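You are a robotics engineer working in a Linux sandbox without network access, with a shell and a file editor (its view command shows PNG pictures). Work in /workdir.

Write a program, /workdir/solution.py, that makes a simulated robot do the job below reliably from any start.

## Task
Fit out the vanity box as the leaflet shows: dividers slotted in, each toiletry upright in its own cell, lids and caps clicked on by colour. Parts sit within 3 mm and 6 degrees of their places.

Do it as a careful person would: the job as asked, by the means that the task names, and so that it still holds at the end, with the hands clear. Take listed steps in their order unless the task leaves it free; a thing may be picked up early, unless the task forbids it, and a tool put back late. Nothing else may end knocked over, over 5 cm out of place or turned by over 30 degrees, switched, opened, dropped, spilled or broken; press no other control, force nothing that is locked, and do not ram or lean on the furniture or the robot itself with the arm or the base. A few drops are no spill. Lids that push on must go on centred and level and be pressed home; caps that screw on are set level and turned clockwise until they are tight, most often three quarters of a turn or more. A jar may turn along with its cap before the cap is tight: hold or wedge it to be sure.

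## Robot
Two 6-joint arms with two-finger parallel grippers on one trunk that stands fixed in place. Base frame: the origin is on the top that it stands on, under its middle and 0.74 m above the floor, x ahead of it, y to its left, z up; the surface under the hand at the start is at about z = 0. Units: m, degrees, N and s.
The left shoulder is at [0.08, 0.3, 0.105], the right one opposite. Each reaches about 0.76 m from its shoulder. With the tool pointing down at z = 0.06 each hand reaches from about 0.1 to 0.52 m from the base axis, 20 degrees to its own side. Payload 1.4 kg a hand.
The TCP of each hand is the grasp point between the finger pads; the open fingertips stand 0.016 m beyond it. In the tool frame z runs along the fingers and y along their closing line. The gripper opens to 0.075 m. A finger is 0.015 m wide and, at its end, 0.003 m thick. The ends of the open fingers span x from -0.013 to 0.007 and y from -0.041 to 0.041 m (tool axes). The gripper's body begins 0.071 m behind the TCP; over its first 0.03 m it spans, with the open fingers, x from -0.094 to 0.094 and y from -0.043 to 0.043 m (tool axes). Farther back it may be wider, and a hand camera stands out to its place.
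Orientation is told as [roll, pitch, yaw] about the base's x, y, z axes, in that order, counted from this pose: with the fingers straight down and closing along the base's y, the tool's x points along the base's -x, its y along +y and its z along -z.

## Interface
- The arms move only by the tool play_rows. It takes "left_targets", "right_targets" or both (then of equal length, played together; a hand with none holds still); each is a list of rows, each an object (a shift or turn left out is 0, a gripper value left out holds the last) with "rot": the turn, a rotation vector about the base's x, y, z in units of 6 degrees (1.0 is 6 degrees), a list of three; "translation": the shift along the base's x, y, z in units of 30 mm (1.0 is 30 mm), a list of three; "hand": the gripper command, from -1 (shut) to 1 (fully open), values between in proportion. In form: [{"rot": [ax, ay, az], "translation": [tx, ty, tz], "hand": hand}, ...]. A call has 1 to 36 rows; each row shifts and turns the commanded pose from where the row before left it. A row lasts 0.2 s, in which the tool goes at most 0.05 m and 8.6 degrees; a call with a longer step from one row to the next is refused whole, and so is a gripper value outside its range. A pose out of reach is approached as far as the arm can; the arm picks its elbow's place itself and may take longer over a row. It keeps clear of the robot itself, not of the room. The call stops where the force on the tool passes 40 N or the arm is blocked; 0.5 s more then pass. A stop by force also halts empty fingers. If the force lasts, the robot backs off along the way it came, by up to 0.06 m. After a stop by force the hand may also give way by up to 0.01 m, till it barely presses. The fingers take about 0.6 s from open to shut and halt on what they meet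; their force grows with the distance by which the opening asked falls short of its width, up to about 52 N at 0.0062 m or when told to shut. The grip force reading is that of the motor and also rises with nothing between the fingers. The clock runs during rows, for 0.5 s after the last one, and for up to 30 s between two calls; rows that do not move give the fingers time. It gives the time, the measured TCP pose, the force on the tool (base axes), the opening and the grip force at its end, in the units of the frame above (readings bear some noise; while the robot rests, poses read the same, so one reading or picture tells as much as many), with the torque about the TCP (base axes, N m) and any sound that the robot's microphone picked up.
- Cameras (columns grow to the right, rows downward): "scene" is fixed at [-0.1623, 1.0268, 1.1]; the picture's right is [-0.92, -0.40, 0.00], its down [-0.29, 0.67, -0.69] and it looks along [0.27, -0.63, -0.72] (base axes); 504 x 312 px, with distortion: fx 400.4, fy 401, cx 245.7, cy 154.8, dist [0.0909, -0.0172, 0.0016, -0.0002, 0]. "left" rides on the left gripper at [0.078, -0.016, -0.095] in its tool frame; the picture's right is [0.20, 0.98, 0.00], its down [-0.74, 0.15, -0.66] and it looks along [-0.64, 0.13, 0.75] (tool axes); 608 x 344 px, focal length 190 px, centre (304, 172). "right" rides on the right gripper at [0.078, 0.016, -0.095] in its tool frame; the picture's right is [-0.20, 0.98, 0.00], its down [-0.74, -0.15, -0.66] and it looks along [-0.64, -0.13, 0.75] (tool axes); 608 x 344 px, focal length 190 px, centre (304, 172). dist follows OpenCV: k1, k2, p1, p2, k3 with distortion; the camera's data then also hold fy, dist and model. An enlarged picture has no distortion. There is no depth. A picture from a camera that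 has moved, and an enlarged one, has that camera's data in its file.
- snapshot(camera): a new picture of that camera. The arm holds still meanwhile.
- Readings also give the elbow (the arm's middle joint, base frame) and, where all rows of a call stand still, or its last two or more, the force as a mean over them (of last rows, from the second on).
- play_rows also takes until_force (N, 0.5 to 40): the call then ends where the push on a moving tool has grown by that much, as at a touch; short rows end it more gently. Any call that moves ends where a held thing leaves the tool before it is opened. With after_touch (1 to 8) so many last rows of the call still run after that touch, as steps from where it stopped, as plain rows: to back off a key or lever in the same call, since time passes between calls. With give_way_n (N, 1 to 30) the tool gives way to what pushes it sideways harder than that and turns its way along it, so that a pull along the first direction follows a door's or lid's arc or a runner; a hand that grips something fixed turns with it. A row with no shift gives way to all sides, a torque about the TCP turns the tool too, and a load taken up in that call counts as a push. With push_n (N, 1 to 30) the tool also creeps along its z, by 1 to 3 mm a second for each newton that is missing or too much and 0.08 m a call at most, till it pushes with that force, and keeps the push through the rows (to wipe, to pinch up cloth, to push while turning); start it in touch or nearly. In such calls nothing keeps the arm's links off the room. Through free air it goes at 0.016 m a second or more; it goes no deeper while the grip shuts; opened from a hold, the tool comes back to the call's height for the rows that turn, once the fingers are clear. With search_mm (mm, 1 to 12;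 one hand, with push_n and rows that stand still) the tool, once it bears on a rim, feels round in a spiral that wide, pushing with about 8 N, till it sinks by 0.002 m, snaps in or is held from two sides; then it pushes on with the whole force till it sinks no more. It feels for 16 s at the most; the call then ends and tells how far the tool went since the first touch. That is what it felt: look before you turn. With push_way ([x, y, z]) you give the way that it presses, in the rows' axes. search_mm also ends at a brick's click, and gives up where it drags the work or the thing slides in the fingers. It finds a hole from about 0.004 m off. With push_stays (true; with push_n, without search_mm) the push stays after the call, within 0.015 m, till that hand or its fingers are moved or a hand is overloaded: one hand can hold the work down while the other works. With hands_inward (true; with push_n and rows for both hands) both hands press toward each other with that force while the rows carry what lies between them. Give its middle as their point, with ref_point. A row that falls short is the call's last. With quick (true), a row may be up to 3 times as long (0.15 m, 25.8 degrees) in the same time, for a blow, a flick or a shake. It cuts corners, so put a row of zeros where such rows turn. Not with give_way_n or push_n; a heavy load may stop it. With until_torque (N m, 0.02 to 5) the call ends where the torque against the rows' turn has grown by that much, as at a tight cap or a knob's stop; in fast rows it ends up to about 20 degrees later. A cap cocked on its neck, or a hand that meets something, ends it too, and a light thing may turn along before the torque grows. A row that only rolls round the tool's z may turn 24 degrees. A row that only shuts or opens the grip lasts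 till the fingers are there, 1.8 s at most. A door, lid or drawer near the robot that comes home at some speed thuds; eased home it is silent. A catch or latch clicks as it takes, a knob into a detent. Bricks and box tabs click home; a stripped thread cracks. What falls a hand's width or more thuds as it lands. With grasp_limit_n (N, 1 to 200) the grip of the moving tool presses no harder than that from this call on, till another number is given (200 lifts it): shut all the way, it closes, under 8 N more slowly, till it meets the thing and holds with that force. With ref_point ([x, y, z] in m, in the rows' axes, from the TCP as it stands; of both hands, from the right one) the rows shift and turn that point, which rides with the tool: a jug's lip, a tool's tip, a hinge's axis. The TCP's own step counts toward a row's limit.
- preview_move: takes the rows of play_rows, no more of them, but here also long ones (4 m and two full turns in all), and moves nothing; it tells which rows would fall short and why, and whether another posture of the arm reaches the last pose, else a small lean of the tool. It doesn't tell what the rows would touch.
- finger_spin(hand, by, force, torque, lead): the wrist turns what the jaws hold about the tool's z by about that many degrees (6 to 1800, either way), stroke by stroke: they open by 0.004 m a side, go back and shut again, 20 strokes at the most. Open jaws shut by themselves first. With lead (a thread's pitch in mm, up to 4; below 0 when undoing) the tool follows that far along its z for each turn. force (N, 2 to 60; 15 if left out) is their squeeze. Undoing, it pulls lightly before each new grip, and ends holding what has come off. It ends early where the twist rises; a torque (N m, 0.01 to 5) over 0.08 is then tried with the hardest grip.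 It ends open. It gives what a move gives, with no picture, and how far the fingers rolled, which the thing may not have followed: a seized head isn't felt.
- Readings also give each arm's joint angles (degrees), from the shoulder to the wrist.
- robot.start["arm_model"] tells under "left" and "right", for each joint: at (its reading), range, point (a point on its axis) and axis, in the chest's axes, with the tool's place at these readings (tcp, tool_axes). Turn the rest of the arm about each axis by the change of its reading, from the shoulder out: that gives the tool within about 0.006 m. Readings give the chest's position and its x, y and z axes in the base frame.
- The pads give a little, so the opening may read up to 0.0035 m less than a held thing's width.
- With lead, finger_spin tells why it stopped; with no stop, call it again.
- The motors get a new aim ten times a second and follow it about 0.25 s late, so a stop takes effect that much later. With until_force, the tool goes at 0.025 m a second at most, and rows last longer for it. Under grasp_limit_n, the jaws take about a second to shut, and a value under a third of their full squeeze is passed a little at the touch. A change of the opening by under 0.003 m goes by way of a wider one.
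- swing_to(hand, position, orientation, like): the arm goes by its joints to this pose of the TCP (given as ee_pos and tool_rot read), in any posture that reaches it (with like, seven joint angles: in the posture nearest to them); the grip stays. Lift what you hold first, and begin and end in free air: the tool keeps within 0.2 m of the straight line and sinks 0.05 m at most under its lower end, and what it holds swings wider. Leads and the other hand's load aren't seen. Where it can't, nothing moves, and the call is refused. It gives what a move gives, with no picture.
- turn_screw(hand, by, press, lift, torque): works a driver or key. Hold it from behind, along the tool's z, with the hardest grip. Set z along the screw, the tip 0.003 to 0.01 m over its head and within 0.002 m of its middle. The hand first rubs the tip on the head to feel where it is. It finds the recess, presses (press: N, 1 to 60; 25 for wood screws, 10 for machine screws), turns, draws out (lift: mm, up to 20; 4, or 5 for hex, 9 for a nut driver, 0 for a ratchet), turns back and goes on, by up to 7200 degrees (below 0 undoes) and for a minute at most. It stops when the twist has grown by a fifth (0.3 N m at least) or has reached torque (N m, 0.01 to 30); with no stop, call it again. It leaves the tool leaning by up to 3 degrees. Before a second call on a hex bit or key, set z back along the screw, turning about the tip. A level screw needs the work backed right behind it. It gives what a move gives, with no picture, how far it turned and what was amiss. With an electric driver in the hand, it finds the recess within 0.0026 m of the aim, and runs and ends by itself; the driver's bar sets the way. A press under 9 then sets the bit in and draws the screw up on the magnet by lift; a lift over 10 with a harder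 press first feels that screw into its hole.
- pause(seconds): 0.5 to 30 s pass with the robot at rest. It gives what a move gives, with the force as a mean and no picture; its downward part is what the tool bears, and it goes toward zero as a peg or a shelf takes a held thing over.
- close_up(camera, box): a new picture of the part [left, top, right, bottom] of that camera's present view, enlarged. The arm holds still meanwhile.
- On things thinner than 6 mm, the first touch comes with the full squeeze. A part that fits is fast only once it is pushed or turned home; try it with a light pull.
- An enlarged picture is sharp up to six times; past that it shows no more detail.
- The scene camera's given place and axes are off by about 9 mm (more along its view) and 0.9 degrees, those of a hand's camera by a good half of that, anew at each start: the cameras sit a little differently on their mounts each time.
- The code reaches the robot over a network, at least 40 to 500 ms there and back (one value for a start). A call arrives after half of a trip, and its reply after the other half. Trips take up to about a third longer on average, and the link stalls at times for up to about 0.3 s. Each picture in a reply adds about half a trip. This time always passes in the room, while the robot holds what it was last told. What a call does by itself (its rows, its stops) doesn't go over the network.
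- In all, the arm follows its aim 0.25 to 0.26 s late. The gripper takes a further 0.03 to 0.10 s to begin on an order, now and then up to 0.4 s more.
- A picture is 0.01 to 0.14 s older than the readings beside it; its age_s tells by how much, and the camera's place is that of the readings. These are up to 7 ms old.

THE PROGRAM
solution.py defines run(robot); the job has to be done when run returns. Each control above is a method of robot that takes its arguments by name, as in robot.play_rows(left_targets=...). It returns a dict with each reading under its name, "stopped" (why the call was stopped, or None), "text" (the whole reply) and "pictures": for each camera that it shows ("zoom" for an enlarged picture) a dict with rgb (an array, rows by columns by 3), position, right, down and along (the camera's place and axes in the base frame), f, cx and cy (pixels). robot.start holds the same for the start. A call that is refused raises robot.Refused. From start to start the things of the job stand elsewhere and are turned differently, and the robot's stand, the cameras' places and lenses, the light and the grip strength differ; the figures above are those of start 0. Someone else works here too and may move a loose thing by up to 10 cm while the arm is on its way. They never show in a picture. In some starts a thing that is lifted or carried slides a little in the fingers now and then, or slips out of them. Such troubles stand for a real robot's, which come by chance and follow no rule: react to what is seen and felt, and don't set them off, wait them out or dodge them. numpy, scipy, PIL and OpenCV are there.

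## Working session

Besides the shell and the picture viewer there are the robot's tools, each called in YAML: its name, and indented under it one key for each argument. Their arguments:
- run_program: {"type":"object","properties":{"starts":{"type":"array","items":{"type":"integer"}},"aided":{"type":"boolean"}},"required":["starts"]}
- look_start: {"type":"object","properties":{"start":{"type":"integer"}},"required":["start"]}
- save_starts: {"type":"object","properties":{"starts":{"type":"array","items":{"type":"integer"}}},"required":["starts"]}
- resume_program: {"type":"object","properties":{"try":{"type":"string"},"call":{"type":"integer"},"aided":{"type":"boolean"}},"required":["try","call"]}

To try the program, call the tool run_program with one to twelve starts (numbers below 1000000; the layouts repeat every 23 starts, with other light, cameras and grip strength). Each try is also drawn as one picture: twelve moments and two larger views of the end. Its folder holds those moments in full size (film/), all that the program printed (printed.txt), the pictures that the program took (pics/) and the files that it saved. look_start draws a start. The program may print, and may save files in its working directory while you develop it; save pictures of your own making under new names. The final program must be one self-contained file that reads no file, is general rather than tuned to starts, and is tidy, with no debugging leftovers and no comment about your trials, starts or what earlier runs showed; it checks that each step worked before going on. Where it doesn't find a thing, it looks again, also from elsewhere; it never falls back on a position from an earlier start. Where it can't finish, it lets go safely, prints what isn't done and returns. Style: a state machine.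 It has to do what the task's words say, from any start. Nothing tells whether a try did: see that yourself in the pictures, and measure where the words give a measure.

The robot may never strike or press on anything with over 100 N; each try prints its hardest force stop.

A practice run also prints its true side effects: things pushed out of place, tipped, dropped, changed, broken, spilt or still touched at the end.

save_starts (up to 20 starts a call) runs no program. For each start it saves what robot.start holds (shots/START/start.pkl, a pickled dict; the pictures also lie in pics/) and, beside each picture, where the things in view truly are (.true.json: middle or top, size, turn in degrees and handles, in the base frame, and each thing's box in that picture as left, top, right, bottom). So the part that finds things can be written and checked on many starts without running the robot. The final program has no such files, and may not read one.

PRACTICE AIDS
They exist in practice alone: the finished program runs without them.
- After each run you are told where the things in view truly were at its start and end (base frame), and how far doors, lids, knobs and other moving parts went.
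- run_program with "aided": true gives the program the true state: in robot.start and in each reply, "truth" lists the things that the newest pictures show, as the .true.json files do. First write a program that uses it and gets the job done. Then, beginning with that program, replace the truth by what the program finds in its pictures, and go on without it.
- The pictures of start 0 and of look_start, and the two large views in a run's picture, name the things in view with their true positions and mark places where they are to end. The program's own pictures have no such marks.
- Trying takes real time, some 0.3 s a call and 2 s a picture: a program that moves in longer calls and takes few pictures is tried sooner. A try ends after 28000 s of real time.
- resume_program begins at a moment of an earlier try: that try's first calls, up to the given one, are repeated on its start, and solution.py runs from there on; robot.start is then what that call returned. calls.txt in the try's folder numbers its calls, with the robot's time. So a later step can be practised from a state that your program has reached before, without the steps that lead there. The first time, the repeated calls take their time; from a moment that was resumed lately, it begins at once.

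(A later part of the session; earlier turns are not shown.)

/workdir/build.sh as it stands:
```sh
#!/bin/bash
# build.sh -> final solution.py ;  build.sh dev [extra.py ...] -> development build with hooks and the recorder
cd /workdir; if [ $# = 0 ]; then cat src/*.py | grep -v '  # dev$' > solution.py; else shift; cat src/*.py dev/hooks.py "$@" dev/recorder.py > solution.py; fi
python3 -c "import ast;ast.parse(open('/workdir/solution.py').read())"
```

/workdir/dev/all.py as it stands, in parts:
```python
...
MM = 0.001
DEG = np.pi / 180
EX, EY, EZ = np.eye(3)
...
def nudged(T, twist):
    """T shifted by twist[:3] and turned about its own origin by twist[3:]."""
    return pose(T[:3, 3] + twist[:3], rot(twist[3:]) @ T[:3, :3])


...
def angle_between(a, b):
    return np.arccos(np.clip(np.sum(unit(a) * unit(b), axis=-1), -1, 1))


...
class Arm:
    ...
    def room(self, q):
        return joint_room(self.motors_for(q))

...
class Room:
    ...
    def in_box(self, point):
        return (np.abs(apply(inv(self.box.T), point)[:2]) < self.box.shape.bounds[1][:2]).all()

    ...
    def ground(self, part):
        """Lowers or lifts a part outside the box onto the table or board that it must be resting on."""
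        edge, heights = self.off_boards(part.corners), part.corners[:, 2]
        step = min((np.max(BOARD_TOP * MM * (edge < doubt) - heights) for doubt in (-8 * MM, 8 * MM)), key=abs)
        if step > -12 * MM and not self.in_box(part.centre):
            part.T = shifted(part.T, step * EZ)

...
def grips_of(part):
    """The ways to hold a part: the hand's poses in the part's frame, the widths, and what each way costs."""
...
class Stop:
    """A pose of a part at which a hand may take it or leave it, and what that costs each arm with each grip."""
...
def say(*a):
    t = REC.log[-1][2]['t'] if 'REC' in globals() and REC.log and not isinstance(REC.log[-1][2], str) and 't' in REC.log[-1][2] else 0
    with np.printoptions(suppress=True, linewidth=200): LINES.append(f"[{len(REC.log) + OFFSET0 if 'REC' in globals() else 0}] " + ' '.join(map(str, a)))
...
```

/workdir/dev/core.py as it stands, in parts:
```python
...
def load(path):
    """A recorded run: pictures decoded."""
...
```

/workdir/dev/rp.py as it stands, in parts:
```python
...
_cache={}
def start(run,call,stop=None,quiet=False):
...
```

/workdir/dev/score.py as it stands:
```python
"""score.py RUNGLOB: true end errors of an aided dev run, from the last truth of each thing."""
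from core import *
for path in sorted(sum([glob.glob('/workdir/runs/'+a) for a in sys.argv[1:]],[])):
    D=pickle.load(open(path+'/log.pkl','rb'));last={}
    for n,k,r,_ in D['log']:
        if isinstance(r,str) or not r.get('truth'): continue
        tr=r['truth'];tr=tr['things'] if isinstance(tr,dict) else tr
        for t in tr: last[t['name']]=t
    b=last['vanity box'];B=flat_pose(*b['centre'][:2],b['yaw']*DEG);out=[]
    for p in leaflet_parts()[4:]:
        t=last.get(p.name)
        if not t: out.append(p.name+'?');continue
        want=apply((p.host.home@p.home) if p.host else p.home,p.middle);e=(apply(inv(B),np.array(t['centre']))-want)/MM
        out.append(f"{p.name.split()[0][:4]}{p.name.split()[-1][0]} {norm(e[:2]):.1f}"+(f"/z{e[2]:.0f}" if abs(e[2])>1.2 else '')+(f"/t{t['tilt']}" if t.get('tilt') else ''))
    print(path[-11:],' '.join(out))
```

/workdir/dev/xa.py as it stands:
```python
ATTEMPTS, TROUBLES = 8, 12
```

View /workdir/runs/046_start126/film.png

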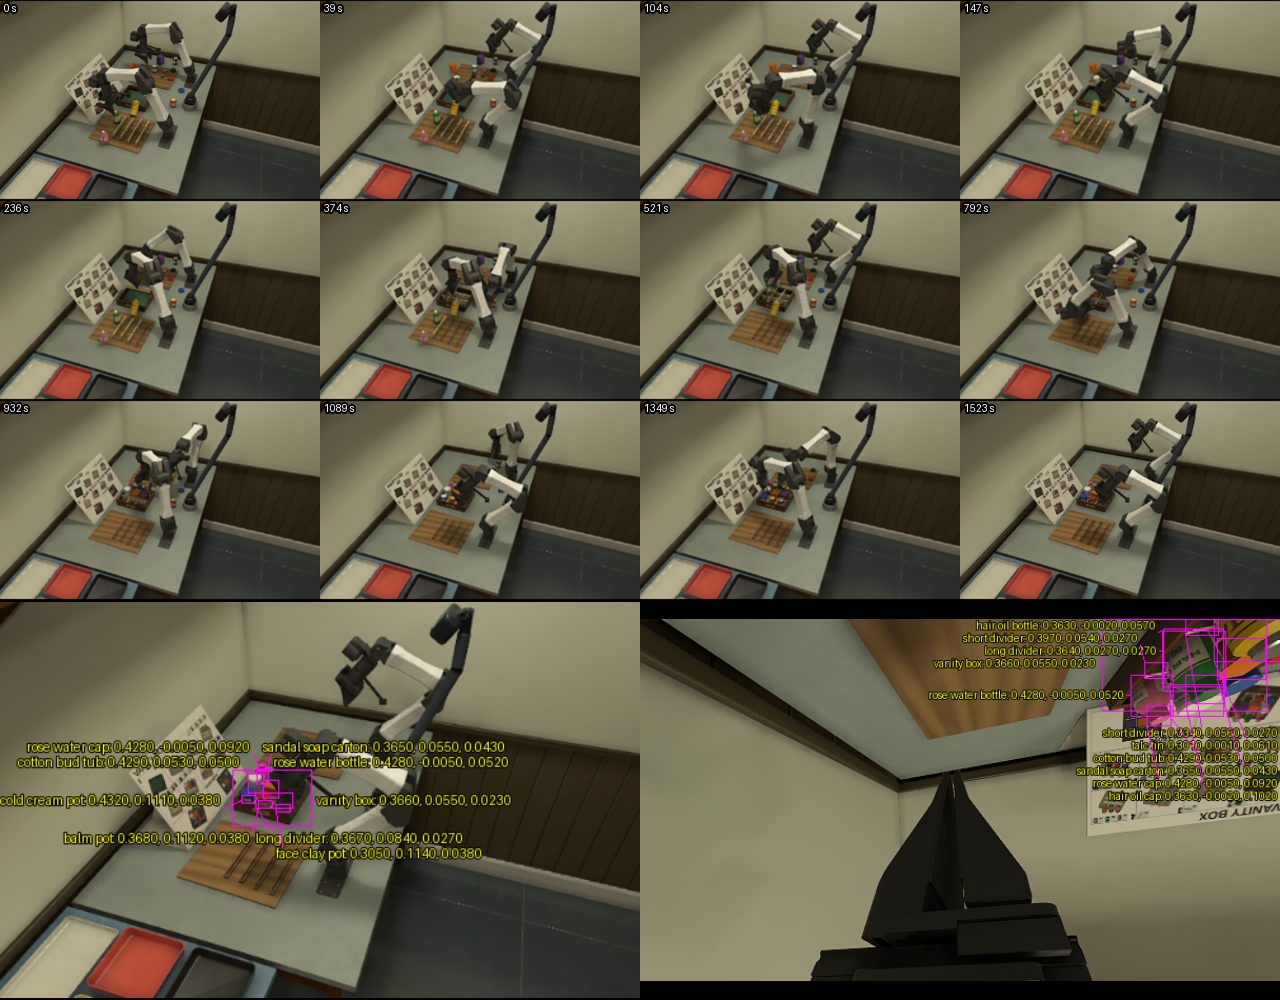

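```bash
cd /workdir/dev; cat > m4.py <<'E'
import glob,re,collections
rows=[]
for f in sorted(glob.glob('/workdir/runs/0[34]*_start*/say.txt')):
    run=f.split('/')[-2];n=int(run.split('start')[1])
    if int(run[:3])<31: continue
    for l in open(f):
        m=re.match(r'\[(\d+)\] (.+?) (left|right) (final)? ?\[\s*([\d.]+)\s+([\d.]+)\s+([\d.]+)\s*\]',l)
        if m: rows.append((float(m[6]),float(m[7]),float(m[5]),n%23,run,int(m[1]),m[2],m[3],m[4]))
print(len(rows),sorted({r[3] for r in rows}))
seen=set()
for r in sorted(rows,reverse=True):
    if (r[3],r[6]) not in seen and len(seen)<22: seen.add((r[3],r[6]));print(r)
print();seen=set()
for r in sorted(rows,key=lambda r:-r[1]):
    if (r[3],r[6]) not in seen and len(seen)<10: seen.add((r[3],r[6]));print(r)
print();seen=set()
for r in sorted(rows,key=lambda r:-r[2]):
    if (r[3],r[6]) not in seen and len(seen)<10: seen.add((r[3],r[6]));print(r)
E
python3 m4.py
```

```text
942 [0, 1, 2, 3, 4, 5, 6, 7, 8, 9, 10, 11, 12, 13, 14, 15, 16, 17, 18, 19, 20, 21, 22]
(8.9, 2.1, 14.0, 13, '038_start82', 839, 'balm lid', 'right', 'final')
(8.0, 2.0, 13.5, 19, '044_start88', 807, 'cold cream lid', 'left', 'final')
(7.4, 2.0, 12.3, 20, '044_start89', 925, 'face clay lid', 'right', 'final')
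(7.0, 6.7, 15.8, 21, '031_start67', 1145, 'face clay pot', 'right', 'final')
(6.8, 6.6, 15.5, 21, '031_start67', 1066, 'face clay lid', 'right', 'final')
(6.5, 1.2, 20.2, 5, '037_start74', 449, 'hair oil cap', 'right', None)
(5.9, 1.3, 19.5, 0, '044_start92', 510, 'rose water cap', 'right', None)
(5.8, 2.0, 16.7, 7, '045_start99', 1004, 'face clay lid', 'right', None)
(5.7, 1.1, 18.3, 5, '037_start74', 344, 'hair oil bottle', 'left', None)
(5.5, 2.0, 10.0, 6, '037_start75', 828, 'balm lid', 'right', 'final')
(4.8, 2.0, 9.8, 5, '037_start74', 1061, 'face clay lid', 'right', 'final')
(4.7, 1.2, 17.7, 5, '037_start74', 576, 'cotton bud tub', 'right', None)
(4.5, 1.2, 19.4, 10, '045_start102', 322, 'hair oil bottle', 'left', None)
(4.1, 1.3, 7.6, 17, '044_start86', 477, 'rose water cap', 'right', 'final')
(4.0, 2.8, 10.9, 0, '044_start92', 806, 'balm pot', 'left', 'final')
(4.0, 2.2, 14.6, 10, '045_start102', 959, 'face clay lid', 'right', None)
(4.0, 1.2, 11.7, 5, '037_start74', 89, 'long divider', 'left', 'final')
(3.9, 2.0, 8.6, 1, '045_start116', 838, 'balm lid', 'right', 'final')
(3.9, 1.4, 17.6, 10, '038_start79', 468, 'hair oil cap', 'right', None)
(3.9, 1.2, 17.9, 5, '037_start74', 497, 'rose water cap', 'right', None)
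(3.8, 1.6, 17.3, 8, '037_start77', 293, 'rose water bottle', 'left', None)
(3.8, 1.5, 17.3, 13, '038_start82', 423, 'hair oil cap', 'right', None)

(7.0, 6.7, 15.8, 21, '031_start67', 1145, 'face clay pot', 'right', 'final')
(6.8, 6.6, 15.5, 21, '031_start67', 1066, 'face clay lid', 'right', 'final')
(0.9, 4.5, 8.6, 18, '044_start87', 695, 'cold cream pot', 'left', 'final')
(0.8, 4.5, 8.6, 7, '045_start99', 790, 'cold cream pot', 'left', 'final')
(0.8, 4.0, 7.8, 12, '045_start104', 919, 'balm pot', 'left', 'final')
(0.8, 3.5, 7.4, 6, '037_start75', 732, 'face clay pot', 'right', 'final')
(0.8, 3.4, 9.7, 7, '037_start76', 855, 'face clay pot', 'right', 'final')
(0.8, 3.4, 7.0, 10, '038_start79', 823, 'face clay pot', 'left', 'final')
(1.0, 3.4, 11.3, 16, '038_start85', 775, 'cold cream pot', 'right', None)
(0.8, 3.4, 8.4, 0, '044_start92', 844, 'face clay pot', 'left', 'final')

(3.5, 2.0, 21.5, 5, '037_start74', 689, 'henna carton', 'right', None)
(6.5, 1.2, 20.2, 5, '037_start74', 449, 'hair oil cap', 'right', None)
(5.9, 1.3, 19.5, 0, '044_start92', 510, 'rose water cap', 'right', None)
(4.5, 1.2, 19.4, 10, '045_start102', 322, 'hair oil bottle', 'left', None)
(5.7, 1.1, 18.3, 5, '037_start74', 344, 'hair oil bottle', 'left', None)
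(3.8, 1.3, 18.0, 14, '038_start83', 467, 'rose water cap', 'right', None)
(3.7, 1.2, 17.9, 20, '031_start66', 496, 'rose water cap', 'left', None)
(3.9, 1.2, 17.9, 5, '037_start74', 497, 'rose water cap', 'right', None)
(3.3, 2.7, 17.9, 5, '037_start74', 810, 'balm pot', 'left', None)
(3.7, 1.4, 17.9, 12, '045_start104', 557, 'rose water cap', 'right', None)
```

```bash
cd /workdir/dev; cat > m5.py <<'E'
from rp import *
import rp,core,re,collections
runs={}
for f in sorted(glob.glob('/workdir/runs/0[34]*_start*/log.pkl')):
    run=f.split('/')[-2]
    if run[:3] in('031','037','038','044','045'): runs[int(run.split('start')[1])%23]=run
rng=np.random.default_rng(0)
for lay in sorted(runs)[int(sys.argv[1])::2]:
    run=runs[lay];rp._cache.clear();D=rp._cache[run]=load(run);done=set()
    for c in sorted(D['states']):
        S=pickle.loads(D['states'][c])
        if S['state']!='grasp' or S['part'] in done: continue
        done.add(S['part'])
        job,state=start(run,c,quiet=True);room=job.room;part=job.part;grips_of.cache_clear();grips=grips_of(part)
        base=Stop(part,part.T,room,job.arms,grips).cost.min()
        if base<2.5 and part.kind!='cover': continue
        movers=[t for t in room.boards+room.parts if t.T is not None and not room.in_box(t.centre)];T0=[t.T for t in movers];costs=[]
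        for k in range(12):
            for t,T in zip(movers,T0): t.T=nudged(T,rng.normal(0,1,6)*([2*MM,2*MM,0,0,0,.5*DEG] if t is not part else [2*MM,2*MM,2*MM,.6*DEG,.6*DEG,DEG]))
            room.ground(part);costs.append(Stop(part,part.T,room,job.arms,grips).cost.min())
        costs=np.array(costs)
        if costs.max()>7: print(lay,run,c,part.name,round(base,1),'tilt',round(angle_between(part.T[:3,2],EZ)/DEG),'none',np.isinf(costs).sum(),np.sort(costs).round(1),flush=True)
E
(timeout 560 python3 m5.py 0 > m5a.txt 2>&1 &) ; timeout 560 python3 m5.py 1 > m5b.txt 2>&1; sleep 5; cat m5a.txt m5b.txt
```

```text
0 045_start92 468 rose water cap 5.4 tilt 91 none 1 [4.  4.2 4.3 4.9 5.  5.4 5.6 6.  6.3 7.  7.4 inf]
13 038_start82 846 balm lid 11.0 tilt 10 none 0 [ 6.1  6.5  7.2  7.2  9.4 10.5 11.  11.1 11.9 12.4 13.3 13.5]
19 044_start88 813 cold cream lid 7.6 tilt 1 none 0 [5.6 6.7 6.9 7.  7.3 7.5 7.8 7.9 8.1 8.7 8.8 8.8]
```

```bash
cd /workdir; ./build.sh dev dev/xa.py; cp -r src src_047
```

```text
(no output)
```

run_program:
  starts: [123,126,128,129,130,133,134,136]
  aided: true

```text
start 123: the program ran to its end; ended at 1221 s after 923 calls; force stops 0; side effects: none; picture: runs/047_start123/film.png
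truly, at the start (base frame, m): vanity box middle [0.377, 0.012, 0.023], turned -87.0 degrees; long divider middle [0.209, 0.346, 0.025], turned -89.0 degrees; short divider middle [0.309, 0.348, 0.025], turned -89.0 degrees; long divider middle [0.259, 0.347, 0.025], turned -89.0 degrees; short divider middle [0.359, 0.349, 0.025], turned -89.0 degrees; rose water bottle middle [0.12, 0.413, 0.021], turned -88.0 degrees; hair oil bottle middle [0.354, 0.155, 0.038], turned -10.0 degrees; talc tin middle [0.14, 0.063, 0.051], turned -89.0 degrees; cotton bud tub middle [0.464, -0.206, 0.048], turned -54.0 degrees; sandal soap carton middle [0.446, -0.452, 0.033], turned -160.0 degrees; henna carton middle [0.298, -0.322, 0.046], turned -87.0 degrees; cold cream pot middle [0.523, -0.288, 0.032], turned -88.0 degrees; balm pot middle [0.093, -0.019, 0.028], turned 175.0 degrees; face clay pot middle [0.39, -0.151, 0.036], turned 169.0 degrees; rose water cap middle [0.299, -0.424, 0.01], turned -64.0 degrees; hair oil cap middle [0.32, -0.262, 0.018], turned -69.0 degrees
truly, at the end (base frame, m): vanity box middle [0.377, 0.012, 0.023], turned -87.0 degrees; long divider middle [0.406, 0.014, 0.027], turned 93.0 degrees; short divider middle [0.375, 0.044, 0.027], turned -177.0 degrees; long divider middle [0.349, 0.011, 0.027], turned 93.0 degrees; short divider middle [0.379, -0.019, 0.027], turned -177.0 degrees; rose water bottle middle [0.43, 0.078, 0.052], turned 13.0 degrees; hair oil bottle middle [0.434, 0.015, 0.057], turned 163.0 degrees; talc tin middle [0.437, -0.047, 0.061], turned -144.0 degrees; cotton bud tub middle [0.374, 0.076, 0.05], turned -32.0 degrees; sandal soap carton middle [0.377, 0.012, 0.043], turned -87.0 degrees; henna carton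 middle [0.38, -0.05, 0.048], turned -86.0 degrees; cold cream pot middle [0.318, 0.072, 0.038], turned -56.0 degrees; balm pot middle [0.32, 0.01, 0.038], turned 28.0 degrees; face clay pot middle [0.324, -0.055, 0.038], turned 41.0 degrees; rose water cap middle [0.43, 0.078, 0.092], turned -38.0 degrees; hair oil cap middle [0.434, 0.015, 0.102], turned -23.0 degrees
The vanity box is fitted out.
calls 923 pics 237 real 1799 cpu 152 MB 412

start 126: the program ran to its end; ended at 1238 s after 965 calls; force stops 0; side effects: none; picture: runs/047_start126/film.png
truly, at the start (base frame, m): vanity box middle [0.366, 0.055, 0.023], turned 178.0 degrees; long divider middle [0.203, 0.35, 0.025], turned -93.0 degrees; short divider middle [0.303, 0.345, 0.025], turned -93.0 degrees; long divider middle [0.253, 0.348, 0.025], turned -93.0 degrees; short divider middle [0.353, 0.343, 0.025], turned -93.0 degrees; rose water bottle middle [0.394, 0.47, 0.05], turned -74.0 degrees; hair oil bottle middle [0.395, 0.304, 0.055], turned -104.0 degrees; talc tin middle [0.324, 0.178, 0.051], turned -21.0 degrees; cotton bud tub middle [0.429, -0.108, 0.04], turned -30.0 degrees; sandal soap carton middle [0.522, -0.267, 0.038], turned 145.0 degrees; henna carton middle [0.356, -0.453, 0.038], turned 65.0 degrees; cold cream pot middle [0.361, -0.314, 0.036], turned -5.0 degrees; balm pot middle [0.108, 0.029, 0.028], turned -132.0 degrees; face clay pot middle [0.239, -0.495, 0.028], turned 116.0 degrees; rose water cap middle [0.283, -0.33, 0.018], turned 160.0 degrees; hair oil cap middle [0.278, -0.264, 0.018], turned 152.0 degrees
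truly, at the end (base frame, m): vanity box middle [0.366, 0.055, 0.023], turned 178.0 degrees; long divider middle [0.365, 0.026, 0.027], turned 178.0 degrees; short divider middle [0.397, 0.054, 0.027], turned 88.0 degrees; long divider middle [0.367, 0.083, 0.027], turned 178.0 degrees; short divider middle [0.335, 0.056, 0.027], turned 88.0 degrees; rose water bottle middle [0.425, -0.006, 0.052], turned -158.0 degrees; hair oil bottle middle [0.363, -0.002, 0.057], turned -7.0 degrees; talc tin middle [0.3, 0.001, 0.061], turned 48.0 degrees; cotton bud tub middle [0.429, 0.053, 0.05], turned 9.0 degrees; sandal soap carton middle [0.365, 0.055, 0.043], turned 178.0 degrees; henna carton middle [0.302, 0.056, 0.048], turned 178.0 degrees; cold cream pot middle [0.431, 0.11, 0.038], turned 151.0 degrees; balm pot middle [0.368, 0.112, 0.038], turned 11.0 degrees; face clay pot middle [0.305, 0.115, 0.038], turned -82.0 degrees; rose water cap middle [0.425, -0.006, 0.092], turned -16.0 degrees; hair oil cap middle [0.363, -0.002, 0.102], turned -159.0 degrees
The vanity box is fitted out.
calls 965 pics 237 real 1800 cpu 147 MB 447

start 128: the program ran to its end; ended at 1443 s after 937 calls; force stops 0; side effects: none; picture: runs/047_start128/film.png
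truly, at the start (base frame, m): vanity box middle [0.337, -0.043, 0.023], turned -88.0 degrees; long divider middle [0.213, 0.235, 0.025], turned -90.0 degrees; short divider middle [0.313, 0.235, 0.025], turned -90.0 degrees; long divider middle [0.263, 0.235, 0.025], turned -90.0 degrees; short divider middle [0.363, 0.235, 0.025], turned -90.0 degrees; rose water bottle middle [0.629, 0.281, 0.042], turned 177.0 degrees; hair oil bottle middle [0.471, 0.429, 0.047], turned -21.0 degrees; talc tin middle [0.561, 0.241, 0.051], turned 14.0 degrees; cotton bud tub middle [0.28, -0.19, 0.041], turned -168.0 degrees; sandal soap carton middle [0.431, -0.357, 0.041], turned -179.0 degrees; henna carton middle [0.61, -0.311, 0.038], turned 40.0 degrees; cold cream pot middle [0.272, -0.579, 0.028], turned 161.0 degrees; balm pot middle [0.112, 0.001, 0.028], turned -26.0 degrees; face clay pot middle [0.648, -0.423, 0.028], turned -99.0 degrees; rose water cap middle [0.287, -0.463, 0.018], turned -39.0 degrees; hair oil cap middle [0.308, -0.339, 0.018], turned 129.0 degrees
truly, at the end (base frame, m): vanity box middle [0.337, -0.043, 0.023], turned -88.0 degrees; long divider middle [0.365, -0.043, 0.027], turned -88.0 degrees; short divider middle [0.336, -0.012, 0.027], turned 2.0 degrees; long divider middle [0.308, -0.044, 0.027], turned -88.0 degrees; short divider middle [0.337, -0.075, 0.027], turned 2.0 degrees; rose water bottle middle [0.391, 0.021, 0.052], turned 126.0 degrees; hair oil bottle middle [0.394, -0.042, 0.057], turned -99.0 degrees; talc tin middle [0.396, -0.105, 0.061], turned -67.0 degrees; cotton bud tub middle [0.335, 0.021, 0.05], turned 116.0 degrees; sandal soap carton middle [0.336, -0.043, 0.043], turned -89.0 degrees; henna carton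 middle [0.339, -0.107, 0.048], turned 92.0 degrees; cold cream pot middle [0.278, 0.017, 0.038], turned -107.0 degrees; balm pot middle [0.279, -0.045, 0.038], turned -126.0 degrees; face clay pot middle [0.282, -0.108, 0.038], turned -121.0 degrees; rose water cap middle [0.391, 0.021, 0.092], turned 61.0 degrees; hair oil cap middle [0.394, -0.042, 0.102], turned -39.0 degrees
The vanity box is fitted out.
calls 937 pics 239 real 2079 cpu 146 MB 467

start 129: the program ran to its end; ended at 1397 s after 1008 calls; force stops 0; side effects: none; picture: runs/047_start129/film.png
truly, at the start (base frame, m): vanity box middle [0.347, -0.164, 0.023], turned 175.0 degrees; long divider middle [0.201, 0.147, 0.025], turned -91.0 degrees; short divider middle [0.301, 0.145, 0.025], turned -91.0 degrees; long divider middle [0.251, 0.146, 0.025], turned -91.0 degrees; short divider middle [0.351, 0.144, 0.025], turned -91.0 degrees; hair oil bottle middle [0.326, -0.022, 0.047], turned 89.0 degrees; talc tin middle [0.161, -0.096, 0.051], turned -105.0 degrees; cotton bud tub middle [0.461, -0.345, 0.048], turned 32.0 degrees; sandal soap carton middle [0.488, -0.585, 0.041], turned 24.0 degrees; henna carton middle [0.558, -0.385, 0.038], turned -60.0 degrees; cold cream pot middle [0.412, -0.62, 0.032], turned 87.0 degrees; balm pot middle [0.148, -0.268, 0.028], turned 105.0 degrees; face clay pot middle [0.225, -0.538, 0.036], turned -129.0 degrees; rose water cap middle [0.366, -0.694, 0.01], turned 166.0 degrees; hair oil cap middle [0.335, -0.483, 0.018], turned 95.0 degrees; cold cream lid middle [0.229, -0.398, 0.015], turned 166.0 degrees
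truly, at the end (base frame, m): vanity box middle [0.347, -0.164, 0.023], turned 175.0 degrees; long divider middle [0.345, -0.192, 0.027], turned 175.0 degrees; short divider middle [0.379, -0.167, 0.027], turned -95.0 degrees; long divider middle [0.349, -0.136, 0.027], turned 175.0 degrees; short divider middle [0.316, -0.161, 0.027], turned -95.0 degrees; rose water bottle middle [0.405, -0.226, 0.052], turned 145.0 degrees; hair oil bottle middle [0.343, -0.221, 0.057], turned -4.0 degrees; talc tin middle [0.28, -0.215, 0.061], turned -178.0 degrees; cotton bud tub middle [0.41, -0.169, 0.05], turned 77.0 degrees; sandal soap carton middle [0.347, -0.164, 0.043], turned 175.0 degrees; henna carton middle [0.283, -0.158, 0.048], turned -4.0 degrees; cold cream pot middle [0.414, -0.113, 0.038], turned 139.0 degrees; balm pot middle [0.352, -0.107, 0.038], turned -117.0 degrees; face clay pot middle [0.288, -0.102, 0.038], turned -48.0 degrees; rose water cap middle [0.405, -0.226, 0.092], turned -65.0 degrees; hair oil cap middle [0.343, -0.221, 0.102], turned 154.0 degrees
   [302] stopped: stopped in row 11 (left hand): the held thing left the tool; the commanded pose is now the measured one
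carry, rose water bottle: stopped in row 11 (left hand): the held thing left the tool; the commanded pose is now the measured one
approach, rose water cap: there is no room for the hand
grasp, rose water cap: the grip is amiss
approach, rose water cap: there is no room for the hand
The vanity box is fitted out.
calls 1008 pics 254 real 1966 cpu 158 MB 464

start 130: the program ran to its end; ended at 1315 s after 979 calls; force stops 0; side effects: none; picture: runs/047_start130/film.png
truly, at the start (base frame, m): vanity box middle [0.312, -0.202, 0.023], turned -166.0 degrees; long divider middle [0.156, 0.094, 0.025], turned -86.0 degrees; short divider middle [0.256, 0.1, 0.025], turned -86.0 degrees; long divider middle [0.206, 0.097, 0.025], turned -86.0 degrees; short divider middle [0.306, 0.103, 0.025], turned -86.0 degrees; rose water bottle middle [0.429, 0.169, 0.05], turned 47.0 degrees; hair oil bottle middle [0.039, 0.104, 0.021], turned -93.0 degrees; talc tin middle [0.273, -0.031, 0.059], turned -147.0 degrees; cotton bud tub middle [0.508, -0.486, 0.022], turned -97.0 degrees; sandal soap carton middle [0.262, -0.731, 0.033], turned -96.0 degrees; henna carton middle [0.328, -0.58, 0.046], turned -84.0 degrees; cold cream pot middle [0.037, -0.479, 0.028], turned -126.0 degrees; balm pot middle [0.475, -0.597, 0.031], turned 172.0 degrees; face clay pot middle [0.341, -0.398, 0.036], turned -163.0 degrees; rose water cap middle [0.269, -0.599, 0.018], turned -168.0 degrees; hair oil cap middle [0.306, -0.46, 0.018], turned -47.0 degrees
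truly, at the end (base frame, m): vanity box middle [0.312, -0.202, 0.023], turned -166.0 degrees; long divider middle [0.319, -0.23, 0.027], turned -166.0 degrees; short divider middle [0.343, -0.194, 0.027], turned -76.0 degrees; long divider middle [0.306, -0.174, 0.027], turned -166.0 degrees; short divider middle [0.282, -0.209, 0.027], turned -76.0 degrees; rose water bottle middle [0.387, -0.242, 0.052], turned -41.0 degrees; hair oil bottle middle [0.326, -0.257, 0.057], turned 117.0 degrees; talc tin middle [0.265, -0.271, 0.061], turned 178.0 degrees; cotton bud tub middle [0.374, -0.187, 0.05], turned 148.0 degrees; sandal soap carton middle [0.312, -0.202, 0.043], turned -166.0 degrees; henna carton middle [0.251, -0.217, 0.048], turned 14.0 degrees; cold cream pot middle [0.359, -0.132, 0.038], turned 58.0 degrees; balm pot middle [0.299, -0.148, 0.038], turned 150.0 degrees; face clay pot middle [0.237, -0.162, 0.038], turned 101.0 degrees; rose water cap middle [0.387, -0.242, 0.092], turned 96.0 degrees; hair oil cap middle [0.326, -0.257, 0.102], turned -23.0 degrees
stand_in, hair oil bottle: as it is held, there is no room for the fingers
The vanity box is fitted out.
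calls 979 pics 240 real 1945 cpu 158 MB 484

start 133: the program ran to its end; ended at 2010 s after 1114 calls; force stops 0; side effects: none; picture: runs/047_start133/film.png
truly, at the start (base frame, m): vanity box middle [0.374, 0.119, 0.023], turned -175.0 degrees; long divider middle [0.199, 0.425, 0.025], turned -93.0 degrees; short divider middle [0.299, 0.421, 0.025], turned -93.0 degrees; long divider middle [0.249, 0.423, 0.025], turned -93.0 degrees; short divider middle [0.349, 0.419, 0.025], turned -93.0 degrees; rose water bottle middle [0.498, 0.615, 0.042], turned 62.0 degrees; hair oil bottle middle [0.326, 0.236, 0.048], turned 105.0 degrees; talc tin middle [0.312, 0.613, 0.022], turned 178.0 degrees; cotton bud tub middle [0.616, -0.224, 0.04], turned 115.0 degrees; sandal soap carton middle [0.293, -0.195, 0.041], turned 30.0 degrees; henna carton middle [0.33, -0.384, 0.038], turned -16.0 degrees; cold cream pot middle [0.406, -0.041, 0.036], turned -110.0 degrees; balm pot middle [0.564, -0.387, 0.028], turned 114.0 degrees; face clay pot middle [0.16, -0.237, 0.031], turned -155.0 degrees; rose water cap middle [0.298, -0.255, 0.018], turned -90.0 degrees; hair oil cap middle [0.281, -0.101, 0.018], turned -159.0 degrees
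truly, at the end (base frame, m): vanity box middle [0.374, 0.119, 0.023], turned -175.0 degrees; long divider middle [0.377, 0.09, 0.027], turned -175.0 degrees; short divider middle [0.406, 0.121, 0.027], turned 95.0 degrees; long divider middle [0.372, 0.147, 0.027], turned -175.0 degrees; short divider middle [0.343, 0.116, 0.027], turned 95.0 degrees; rose water bottle middle [0.441, 0.067, 0.052], turned -24.0 degrees; hair oil bottle middle [0.378, 0.061, 0.057], turned 175.0 degrees; talc tin middle [0.315, 0.057, 0.061], turned 139.0 degrees; cotton bud tub middle [0.437, 0.125, 0.05], turned -177.0 degrees; sandal soap carton middle [0.373, 0.117, 0.043], turned 5.0 degrees; henna carton middle [0.311, 0.114, 0.048], turned -175.0 degrees; cold cream pot middle [0.433, 0.18, 0.038], turned 106.0 degrees; balm pot middle [0.37, 0.176, 0.038], turned -7.0 degrees; face clay pot middle [0.306, 0.17, 0.038], turned -114.0 degrees; rose water cap middle [0.441, 0.067, 0.092], turned -129.0 degrees; hair oil cap middle [0.378, 0.061, 0.102], turned 75.0 degrees
grasp, cold cream lid: the grip is amiss
The vanity box is fitted out.
calls 1114 pics 265 real 2567 cpu 174 MB 470

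start 134: the program ran to its end; ended at 1333 s after 1015 calls; force stops 0; side effects: none; picture: runs/047_start134/film.png
truly, at the start (base frame, m): vanity box middle [0.278, 0.041, 0.023], turned -105.0 degrees; long divider middle [0.213, 0.335, 0.025], turned -90.0 degrees; short divider middle [0.313, 0.335, 0.025], turned -90.0 degrees; long divider middle [0.263, 0.335, 0.025], turned -90.0 degrees; short divider middle [0.363, 0.335, 0.025], turned -90.0 degrees; rose water bottle middle [0.376, 0.548, 0.021], turned -3.0 degrees; hair oil bottle middle [0.475, 0.152, 0.047], turned -40.0 degrees; talc tin middle [0.129, 0.213, 0.051], turned 177.0 degrees; cotton bud tub middle [0.402, -0.242, 0.048], turned -43.0 degrees; sandal soap carton middle [0.383, -0.46, 0.033], turned 179.0 degrees; henna carton middle [0.501, -0.296, 0.046], turned -105.0 degrees; cold cream pot middle [0.389, -0.153, 0.036], turned 110.0 degrees; balm pot middle [0.262, -0.174, 0.036], turned 120.0 degrees; face clay pot middle [0.202, -0.322, 0.036], turned 93.0 degrees; rose water cap middle [0.319, -0.353, 0.018], turned -41.0 degrees; hair oil cap middle [0.314, -0.236, 0.018], turned -173.0 degrees
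truly, at the end (base frame, m): vanity box middle [0.278, 0.041, 0.023], turned -105.0 degrees; long divider middle [0.306, 0.033, 0.027], turned 75.0 degrees; short divider middle [0.287, 0.071, 0.027], turned 165.0 degrees; long divider middle [0.251, 0.048, 0.027], turned 75.0 degrees; short divider middle [0.269, 0.01, 0.027], turned 165.0 degrees; rose water bottle middle [0.35, 0.086, 0.052], turned -157.0 degrees; hair oil bottle middle [0.333, 0.026, 0.057], turned -112.0 degrees; talc tin middle [0.316, -0.035, 0.061], turned 25.0 degrees; cotton bud tub middle [0.295, 0.102, 0.05], turned -139.0 degrees; sandal soap carton middle [0.278, 0.042, 0.043], turned -106.0 degrees; henna carton middle [0.26, -0.02, 0.048], turned -105.0 degrees; cold cream pot middle [0.241, 0.117, 0.038], turned 102.0 degrees; balm pot middle [0.222, 0.055, 0.038], turned -113.0 degrees; face clay pot middle [0.206, -0.005, 0.038], turned -87.0 degrees; rose water cap middle [0.35, 0.086, 0.092], turned -36.0 degrees; hair oil cap middle [0.333, 0.026, 0.102], turned -121.0 degrees
The vanity box is fitted out.
calls 1015 pics 250 real 1976 cpu 188 MB 458

start 136: the program ran to its end; ended at 1301 s after 944 calls; force stops 0; side effects: none; picture: runs/047_start136/film.png
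truly, at the start (base frame, m): vanity box middle [0.367, -0.177, 0.023], turned -4.0 degrees; long divider middle [0.206, 0.136, 0.025], turned -92.0 degrees; short divider middle [0.306, 0.132, 0.025], turned -92.0 degrees; long divider middle [0.256, 0.134, 0.025], turned -92.0 degrees; short divider middle [0.356, 0.13, 0.025], turned -92.0 degrees; rose water bottle middle [0.413, 0.256, 0.05], turned -109.0 degrees; hair oil bottle middle [0.665, 0.277, 0.047], turned 24.0 degrees; talc tin middle [0.413, 0.15, 0.059], turned 139.0 degrees; cotton bud tub middle [0.557, -0.447, 0.04], turned -62.0 degrees; sandal soap carton middle [0.233, -0.383, 0.041], turned -49.0 degrees; henna carton middle [0.373, -0.535, 0.046], turned 113.0 degrees; cold cream pot middle [0.409, -0.644, 0.028], turned 164.0 degrees; balm pot middle [0.469, -0.343, 0.036], turned 22.0 degrees; face clay pot middle [0.517, -0.627, 0.028], turned -88.0 degrees; rose water cap middle [0.233, -0.589, 0.018], turned -29.0 degrees; hair oil cap middle [0.284, -0.495, 0.018], turned 96.0 degrees
truly, at the end (base frame, m): vanity box middle [0.367, -0.177, 0.023], turned -4.0 degrees; long divider middle [0.369, -0.148, 0.027], turned 176.0 degrees; short divider middle [0.335, -0.175, 0.027], turned -94.0 degrees; long divider middle [0.365, -0.205, 0.027], turned 176.0 degrees; short divider middle [0.399, -0.179, 0.027], turned -94.0 degrees; rose water bottle middle [0.308, -0.116, 0.052], turned -154.0 degrees; hair oil bottle middle [0.371, -0.121, 0.057], turned -67.0 degrees; talc tin middle [0.435, -0.125, 0.061], turned 74.0 degrees; cotton bud tub middle [0.304, -0.173, 0.05], turned 38.0 degrees; sandal soap carton middle [0.367, -0.178, 0.043], turned -4.0 degrees; henna carton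 middle [0.429, -0.181, 0.048], turned 177.0 degrees; cold cream pot middle [0.301, -0.229, 0.038], turned -99.0 degrees; balm pot middle [0.363, -0.233, 0.038], turned -145.0 degrees; face clay pot middle [0.427, -0.237, 0.038], turned -3.0 degrees; rose water cap middle [0.308, -0.116, 0.092], turned -81.0 degrees; hair oil cap middle [0.371, -0.121, 0.102], turned 20.0 degrees
The vanity box is fitted out.
calls 944 pics 235 real 1898 cpu 132 MB 471
```

```bash
cd /workdir/dev; python3 score.py '047_start*'; python3 y5.py '047_start*' | tail -20; grep -E "TROUBLE|second look|wedged|box moved|== seek" ../runs/047_start*/say.txt | cut -c13-200
```

```text
47_start123 roseb 0.6 hairb 0.1 talct 1.0 hairc 0.1 rosec 0.6 cottt 1.1 sandc 0.0 hennc 1.0 coldp 1.2 balmp 1.0 facep 1.3 coldl 1.2 balml 289.0/z-48 face clay lid?
47_start126 roseb 2.7 hairb 1.0 talct 1.3 hairc 1.0 rosec 2.7 cottt 0.2 sandc 1.0 hennc 1.6 coldp 0.2 balmp 0.0 facep 0.8 cold cream lid? balm lid? face clay lid?
47_start128 roseb 1.2 hairb 1.0 talct 1.0 hairc 1.0 rosec 1.2 cottt 1.1 sandc 1.0 hennc 1.1 coldp 1.0 balmp 1.0 facep 0.2 coldl 143.7/z-56 balml 295.6/z-52/t12 face clay lid?
47_start129 roseb 0.3 hairb 1.0 talct 0.8 hairc 1.0 rosec 0.3 cottt 0.5 sandc 0.0 hennc 1.3 coldp 0.8 balmp 0.2 facep 1.2 coldl 340.4/z-48 balm lid? face clay lid?
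47_start130 roseb 0.1 hairb 0.4 talct 1.6 hairc 0.4 rosec 0.1 cottt 0.9 sandc 0.0 hennc 0.3 coldp 0.6 balmp 1.5 facep 0.1 coldl 358.2/z-48 balm lid? face clay lid?
47_start133 roseb 1.0 hairb 1.6 talct 1.2 hairc 1.6 rosec 1.0 cottt 0.6 sandc 2.2 hennc 0.5 coldp 1.8 balmp 1.0 facep 0.4 coldl 264.2/z-56 balml 370.0/z-48 face clay lid?
47_start134 roseb 1.3 hairb 0.3 talct 0.8 hairc 0.3 rosec 1.3 cottt 0.7 sandc 1.0 hennc 1.7 coldp 1.8 balmp 1.2 facep 0.6 cold cream lid? balm lid? face clay lid?
47_start136 roseb 0.3 hairb 0.9 talct 1.3 hairc 0.9 rosec 0.3 cottt 0.4 sandc 1.0 hennc 0.9 coldp 0.9 balmp 0.9 facep 1.7 cold cream lid? balm lid? face clay lid?
47_start123
47_start126
   263 -> 264 slot_in short divider | rose water bottle [1. 3. 0.] tilt 0 
   263 -> 264 slot_in short divider | hair oil bottle [0. 4. 0.] tilt 0 
   263 -> 264 slot_in short divider | talc tin [-2.  3. -1.] tilt 48 
47_start128
47_start129
47_start130
47_start133
47_start134
47_start136
start129/say.txt:[302] TROUBLE stopped in row 11 (left hand): the held thing left the tool; the commanded pose is now the measured one
start129/say.txt:[303] == seek t=454
start129/say.txt:[508] TROUBLE there is no room for the hand
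start129/say.txt:[519] TROUBLE the grip is amiss
start129/say.txt:[526] == seek t=755
start129/say.txt:[535] TROUBLE there is no room for the hand
start129/say.txt:[1008] second look sandal soap carton True [-0.1 -0.2 -0.9  0.1 -0.1 -0. ] TRUE [ 0. -0. -0.]
start130/say.txt:[348] TROUBLE as it is held, there is no room for the fingers
start133/say.txt:[651] second look sandal soap carton True [-0.2 -1.5 -0.8  0.  -0.1  0.2] TRUE [ 1.2  1.9 -0. ]
start133/say.txt:[712] second look henna carton True [ 1.2 -1.9 -0.8 -0.4  0.4 -1.2] TRUE [-0.6  1.6 -0. ]
start133/say.txt:[902] TROUBLE the grip is amiss
start133/say.txt:[908] == seek t=1665
start134/say.txt:[701] second look henna carton True [-1.5  0.2 -0.3 -0.  -0.1  0.3] TRUE [ 0.6 -1.6 -0. ]
start134/say.txt:[750] == seek t=997
```

```bash
cd /workdir/dev; awk -F'[][]' '$2>=470 && $2<=600' ../runs/047_start129/say.txt | grep -vE "register|line up|== (carry|release|choose)" | cut -c1-220 | head -70
```

```text
[472] == put_on t=691
[478] held ['0.76/668', '0.63/1408'] [ 0.3  0.1 -2.4 -0.1 -0.1  0.1]
[485] held ['0.77/638', '0.62/1158'] [ 0.1 -0.  -0.1  0.   0.2  0. ]
[485] host [ 0.3  0.2 -0.7  0.2 -0.1  0. ]
[495] seated 0.5 [ 0.3 -0.8  0.5 -0.  -0.1  0. ]
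[496] press 5 [-0.  -0.9 -0.1 -0.   0.  -0.1] [0.7, 0.9, 7.8] False
[497] press 9 [-0.4 -0.4 -1.4 -0.   0.3 -0.1] [3.1, 1.1, 12.4] True
[501] == check t=717
[506] inspect ['0.61/1472']
[506] check True [ 0.2  0.4 -0.4  0.2  0.1  0. ] TRUE [-1.   0.1 -4. ]
[506] == approach t=719
[506] rose water cap right final [5.9 2.1 1.3] lean 16 [-3.  0. 20.]
[508] TROUBLE there is no room for the hand
[508] == recover t=725
[508] == resume t=725
[508] == approach t=725
[508] rose water cap right final [7.1 3.5 1.3] lean 0 [ 0.  0. 20.]
[511] recognise ['0.80/482/0.77/t0', '0.80/480/0.82/t0', '0.41/320/0.65/t112', '0.36/435/0.79/t86', '0.65/508/0.79/t180', '0.65/510/0.77/t180', '0.85/482/0.81/t0', '0.85/482/0.83/t0', '0.38/418/0.85/t90', '0.38/412/0.85/
[511] off plan [-3.5  6.2  1.4  3.   1.5 -0. ]
[511] == grasp t=732
[518] grasp miss [ 0.1  0.4 -0.7 -0.1 -0.3  0.2] opening 42
[519] width -23.6
[519] TROUBLE the grip is amiss
[519] == recover t=741
[522] == resume t=744
[522] == approach t=744
[522] rose water cap right final [8.5 4.6 1.3] lean 25 [-5.  0. 22.]
[526] recognise ['0.03/588/-0.80/t5', '0.13/588/0.43/t76', '0.33/282/0.03/t14', '0.07/665/0.05/t36', '0.17/142/-0.05/t173', '0.23/215/-0.06/t143', '0.08/590/-0.78/t0', '0.19/525/-0.12/t90', '0.05/0/0.00/t0', '0.08/555/-0
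[526] == seek t=755
[535] found rose water cap [1.51 1.47 1.2  0.6 ]
[535] == approach t=770
[535] rose water cap right final [8.9 4.2 1.3] lean 45 [-8.  0. 20.]
[535] TROUBLE there is no room for the hand
[535] == recover t=770
[535] == resume t=770
[535] == approach t=770
[535] rose water cap right final [11.6  6.6  1.3] lean 45 [-8.  0. 23.]
[539] recognise ['0.79/588/0.67/t0', '0.81/590/0.68/t0', '0.78/578/0.74/t0', '0.57/688/0.67/t179', '0.50/575/0.66/t90', '0.56/695/0.73/t179', '0.84/590/0.67/t0', '0.85/590/0.68/t0', '0.85/588/0.74/t0', '0.62/690/0.70/t18
[539] off plan [-4.   2.2  0.8  2.5 -0.1 -0. ]
[539] == grasp t=782
[544] grasp miss [-0.3 -0.5  0.2 -0.1  0.3  0.6] opening 42
[545] width -0.7
[549] == put_on t=798
[555] held ['0.73/622', '0.64/1418'] [-0.8  0.1  0.2 -0.3 -0.2  0.3]
[562] held ['0.76/638', '0.62/1260'] [-0.2  0.2  0.3 -0.2 -0.   0.2]
[562] host [ 0.1 -0.   0.3  0.2 -0.3 -0. ]
[571] seated 0.7 [ 0.8 -0.5  0.7 -0.3 -0.4 -0.1]
[572] press 5 [-0.2 -1.9 -0.8 -0.4  0.1 -0.3] [0.6, 1.5, 6.8] False
[573] press 9 [-0.9 -2.6 -1.8 -0.6  0.3 -0.4] [-0.1, 1.1, 9.6] False
[574] press 13 [-1.9 -3.4 -3.6 -0.7  0.8 -0.4] [-1.6, 0.7, 13.7] True
[578] == check t=825
[583] inspect ['0.67/1490']
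[583] check True [-0.9  0.  -0.1  0.1 -0.3 -0. ] TRUE [-0.2 -0.3 -4. ]
[583] == approach t=826
[583] cotton bud tub right final [4.2 0.8 1.4] lean 8 [-2.  0. 59.]
[588] recognise ['0.68/1038/0.42/t0', '0.22/918/0.64/t81', '0.21/1028/0.66/t85', '0.69/1045/0.46/t0', '0.47/1308/0.41/t178', '0.74/1048/0.42/t0', '0.22/1130/0.40/t90', '0.24/1130/0.40/t90', '0.74/1042/0.45/t0', '0.48/134
[588] ink [0.0444 0.0061] [21 31]
[588] off plan [-2.1 -1.7  0.5  0.6  0.7 -0. ]
[588] == grasp t=836
[591] grasp miss [-0.2 -0.7  1.1 -0.2  0.2 -0.1] opening 64
[592] width -2.7
[596] == stand_in t=850
```

```bash
cd /workdir/dev; cat y5.py y2.py y4.py | head -70; awk -F'[][]' '$2>=240 && $2<=290' ../runs/047_start126/say.txt | cut -c1-200; grep -E "review|check" ../runs/047_start126/say.txt | grep -v == | cut -c1-150
```

```text
"""Things that move while another part is being handled."""
from core import *
for path in sorted(sum([glob.glob('/workdir/runs/'+a) for a in sys.argv[1:]],[])):
    try: D=pickle.load(open(path+'/log.pkl','rb'))
    except Exception: continue
    S={c:pickle.loads(s) for c,s in D['states'].items()};names=[p.name for p in leaflet_parts()];off=D.get('offset',0)
    keys=sorted(S);last={};print(path[-11:])
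    for i,(n,k,r,_) in enumerate(D['log']):
        if isinstance(r,str) or not r.get('truth'): continue
        tr=r['truth'];tr=tr['things'] if isinstance(tr,dict) else tr
        s=S[max(c for c in keys if c<=i+off)];cur=names[s['part']] if s['part'] is not None else ''
        for t in tr:
            if 'divider' in t['name'] or t['name'] not in names+['vanity box']: continue
            c=np.array(t['centre']);nm=t['name']
            if nm in last and nm.split()[0]!=(cur.split() or [''])[0] and norm(c-last[nm][0])>0.0016 and last[nm][2]==cur and not nm.endswith(('cap','lid')):
                print('  ',last[nm][1],'->',i+1+off,s['state'],cur,'|',nm,((c-last[nm][0])*1000).round(),'tilt',t.get('tilt'),'open' if any('hand' in x for v in k.values() if isinstance(v,list) for x in v if isinstance(x,dict)) else '')
            last[nm]=(c,i+1+off,cur)
from rp import *
D=load(sys.argv[1]);off=D.get('offset',0)
for c in range(int(sys.argv[2]),int(sys.argv[3])+1):
    n,k,r,_=D['log'][c-1-off]
    if isinstance(r,str): print(c,n,'REFUSED',r);continue
    if n=='preview_move': print(c,n,list(k),r['text'][:150].replace('\n',' ') if 'short' in r['text'] else '');continue
    if 'left_ee_pos' not in r: print(c,n,k.get('camera'));continue
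    s=[x for x in SIDES if x+'_targets' in k]
    s=s[0] if s else k.get('camera',k.get('hand'))
    print(c,n[:5],s[0],len(k.get(s+'_targets',[])),np.round(np.array(r[s+'_ee_pos'])*1000),np.round(r[s+'_joint angles']),np.round(r[s+'_ft_force']),round(r[s+'_width']*1000),r.get('heard') or '',(r['stopped'] or '')[:100])
from core import *
D=pickle.load(open('/workdir/runs/%s/log.pkl'%sys.argv[1],'rb'))
for i in range(int(sys.argv[2])-1,int(sys.argv[3])):
    n,k,r,_=D['log'][i]
    if isinstance(r,str) or not r.get('truth'): print(i+1,n);continue
    tr=r['truth'];tr=tr['things'] if isinstance(tr,dict) else tr
    print(i+1,n,[(t['name'][:10],t['centre'],t.get('tilt')) for t in tr if any(x in t['name'] for x in sys.argv[4:])])
[240] inspect ['0.85/1798']
[240] check True [ 0.1 -0.1 -0.4 -0.  -0.   0.1] TRUE [ 0.5 -0.1 -0. ]
[240] == choose t=358
[240] == approach t=358
[240] short divider left final [5.1 1.4 1.5] lean 0 [ 0.  0. 32.]
[245] recognise ['0.94/425/0.06/t0']
[245] off plan [-0.5 -0.8  0.2 -0.1  0.   0.2]
[245] == grasp t=375
[252] grasp miss [ 0.9 -0.   0.2 -0.1 -0.2 -0. ] opening 23
[253] width -0.8
[255] == carry t=385
[258] == slot_in t=394
[261] register 0.80/5739 [ 0.7  1.6  0.3 -0.1 -0.1  0.2]
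[262] register 0.85/4153 [-1.3  0.9 -0.4 -0.1 -0.2 -0. ]
[262] held ['0.79/1480'] [ 1.3 -0.1 -0.9  0.1 -0.2 -0.3]
[270] line up 41 [ 0.2 -0.1  0.5 -0.1  1.7 -0.1]
[271] register 0.83/6005 [-0.7 -2.  -0.2 -0.1 -0.1 -0.3]
[272] register 0.81/3040 [ 0.1  2.3  0.  -0.1 -0.1  0.1]
[272] held ['0.85/1531'] [ 0.  -0.   0.1 -0.   0.2  0.1]
[277] line up 38 [-0.3  0.1 -0.8  0.4  2.7 -0. ]
[280] line up 34 [-0.2  0.  -0.2  0.1  3.6  0.2]
[283] register 0.81/2869 [-0.4  2.3  0.1 -0.  -0.1  0.2]
[283] held ['0.78/700'] [ 2.1 -0.   0.7 -0.5  0.2 -0.3]
[283] lowered 24 [21.6 21.3] [ 0.1 -1.4 22.2 -0.1  0.2 -0.1]
[285] register 0.83/2891 [-0.3  2.1 -0.1 -0.  -0.1  0.2]
[285] held ['0.75/628'] [-0.6 -0.2 -0.3 -0.   0.1  0. ]
[285] lowered 12 [12.2 11.9] [ 0.9 -0.6 12.5 -0.2 -0.   0.1]
[289] register 0.84/2696 [-0.2  2.  -0.1 -0.  -0.1  0.3]
[289] held ['0.74/538'] [ 0.7  0.3 -1.6 -0.6  0.2  0.1]
[289] lowered -2 [0.1 0.2] [-0.1 -0.9 -1.  -0.3 -0.1 -0. ]
[289] == release t=423
[144] check True [-0.3 -0.  -0.4 -0.   0.1 -0. ] TRUE [ 1.   0.6 -0. ]
[195] check True [-0.4  0.1 -0.1 -0.  -0.  -0. ] TRUE [ 1.   0.5 -0. ]
[240] check True [ 0.1 -0.1 -0.4 -0.  -0.   0.1] TRUE [ 0.5 -0.1 -0. ]
[298] check True [ 0.3  0.4 -0.4  0.1 -0.   0.1] TRUE [ 0.6 -0.9 -0. ]
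[337] check True [-1.  -0.3  0.6  0.3  0.2 -0. ] TRUE [ 0.9  0.9 -0. ]
[377] check True [-0.5  0.3  0.5 -0.1  0.2  0. ] TRUE [ 1.   0.1 -0. ]
[421] check True [ 0.1  0.4  0.   0.1 -0.1 -0. ] TRUE [ 1.1 -0.7 -0. ]
[471] check True [ 0.1  0.3 -0.3  0.  -0.4  0. ] TRUE [ 1.   0.1 -4. ]
[516] check True [-1.1 -1.5 -0.1 -0.1 -0.1  0. ] TRUE [ 1.9  1.9 -4. ]
[554] check True [ 0.2  0.9  0.4  0.3  0.1 -0. ] TRUE [-0.  -0.2  0.5]
[591] check True [-0.3 -0.6 -0.2 -0.1 -0.4 -0.5] TRUE [ 1.  0. -0.]
[629] check True [-0.9 -1.4 -0.2  0.   0.1  0.1] TRUE [ 1.   1.2 -0. ]
[690] check True [ 0.1  0.5  0.5  0.3 -0.1 -0. ] TRUE [-0.1  0.8  0.5]
[733] check True [-0.2  0.5  0.2  0.4  0.   0. ] TRUE [-0.  -0.   0.5]
[773] check True [ 0.   0.2  0.2  0.1 -0.1 -0. ] TRUE [ 0.1 -0.8  0.5]
[835] check True [-0.1  0.2  0.8 -0.   0.2  0. ] TRUE [-0.  -0.2 -1.8]
[890] check True [-0.1  0.   0.8 -0.1 -0.1  0. ] TRUE [-0.  -0.  -1.8]
[940] check True [-0.3  0.2  0.6 -0.1 -0.1  0. ] TRUE [ 0.1 -0.8 -1.8]
[965] review rose water bottle True [-1.3 -1.2  0.3  0.1 -0.4 -0. ] TRUE [ 1.9  1.9 -4. ]
[965] review hair oil bottle True [-0.5  0.4 -0.2  0.1 -0.3 -0. ] TRUE [ 1.   0.1 -4. ]
[965] review talc tin True [-0.7 -0.   0.  -0.2  0.1  0. ] TRUE [ 1.1 -0.7 -0. ]
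[965] review cotton bud tub True [ 0.   0.3  0.5 -0.2  0.1  0. ] TRUE [-0.  -0.2  0.5]
[965] review sandal soap carton True [-0.6 -0.3 -0.6 -0.3 -0.  -0.2] TRUE [ 1.  0. -0.]
[965] review henna carton True [-0.9 -1.  -0.8  0.2 -0.1  0.2] TRUE [ 1.   1.2 -0. ]
[965] review cold cream pot True [-0.   0.7  0.8  0.4 -0.1 -0. ] TRUE [-0.  -0.2 -1.8]
[965] review balm pot True [-0.4 -0.2  1.   0.1 -0.2 -0. ] TRUE [-0.  -0.  -1.8]
[965] review face clay pot True [-0.1 -0.2  0.5 -0.2 -0.2  0. ] TRUE [ 0.1 -0.8 -1.8]
```

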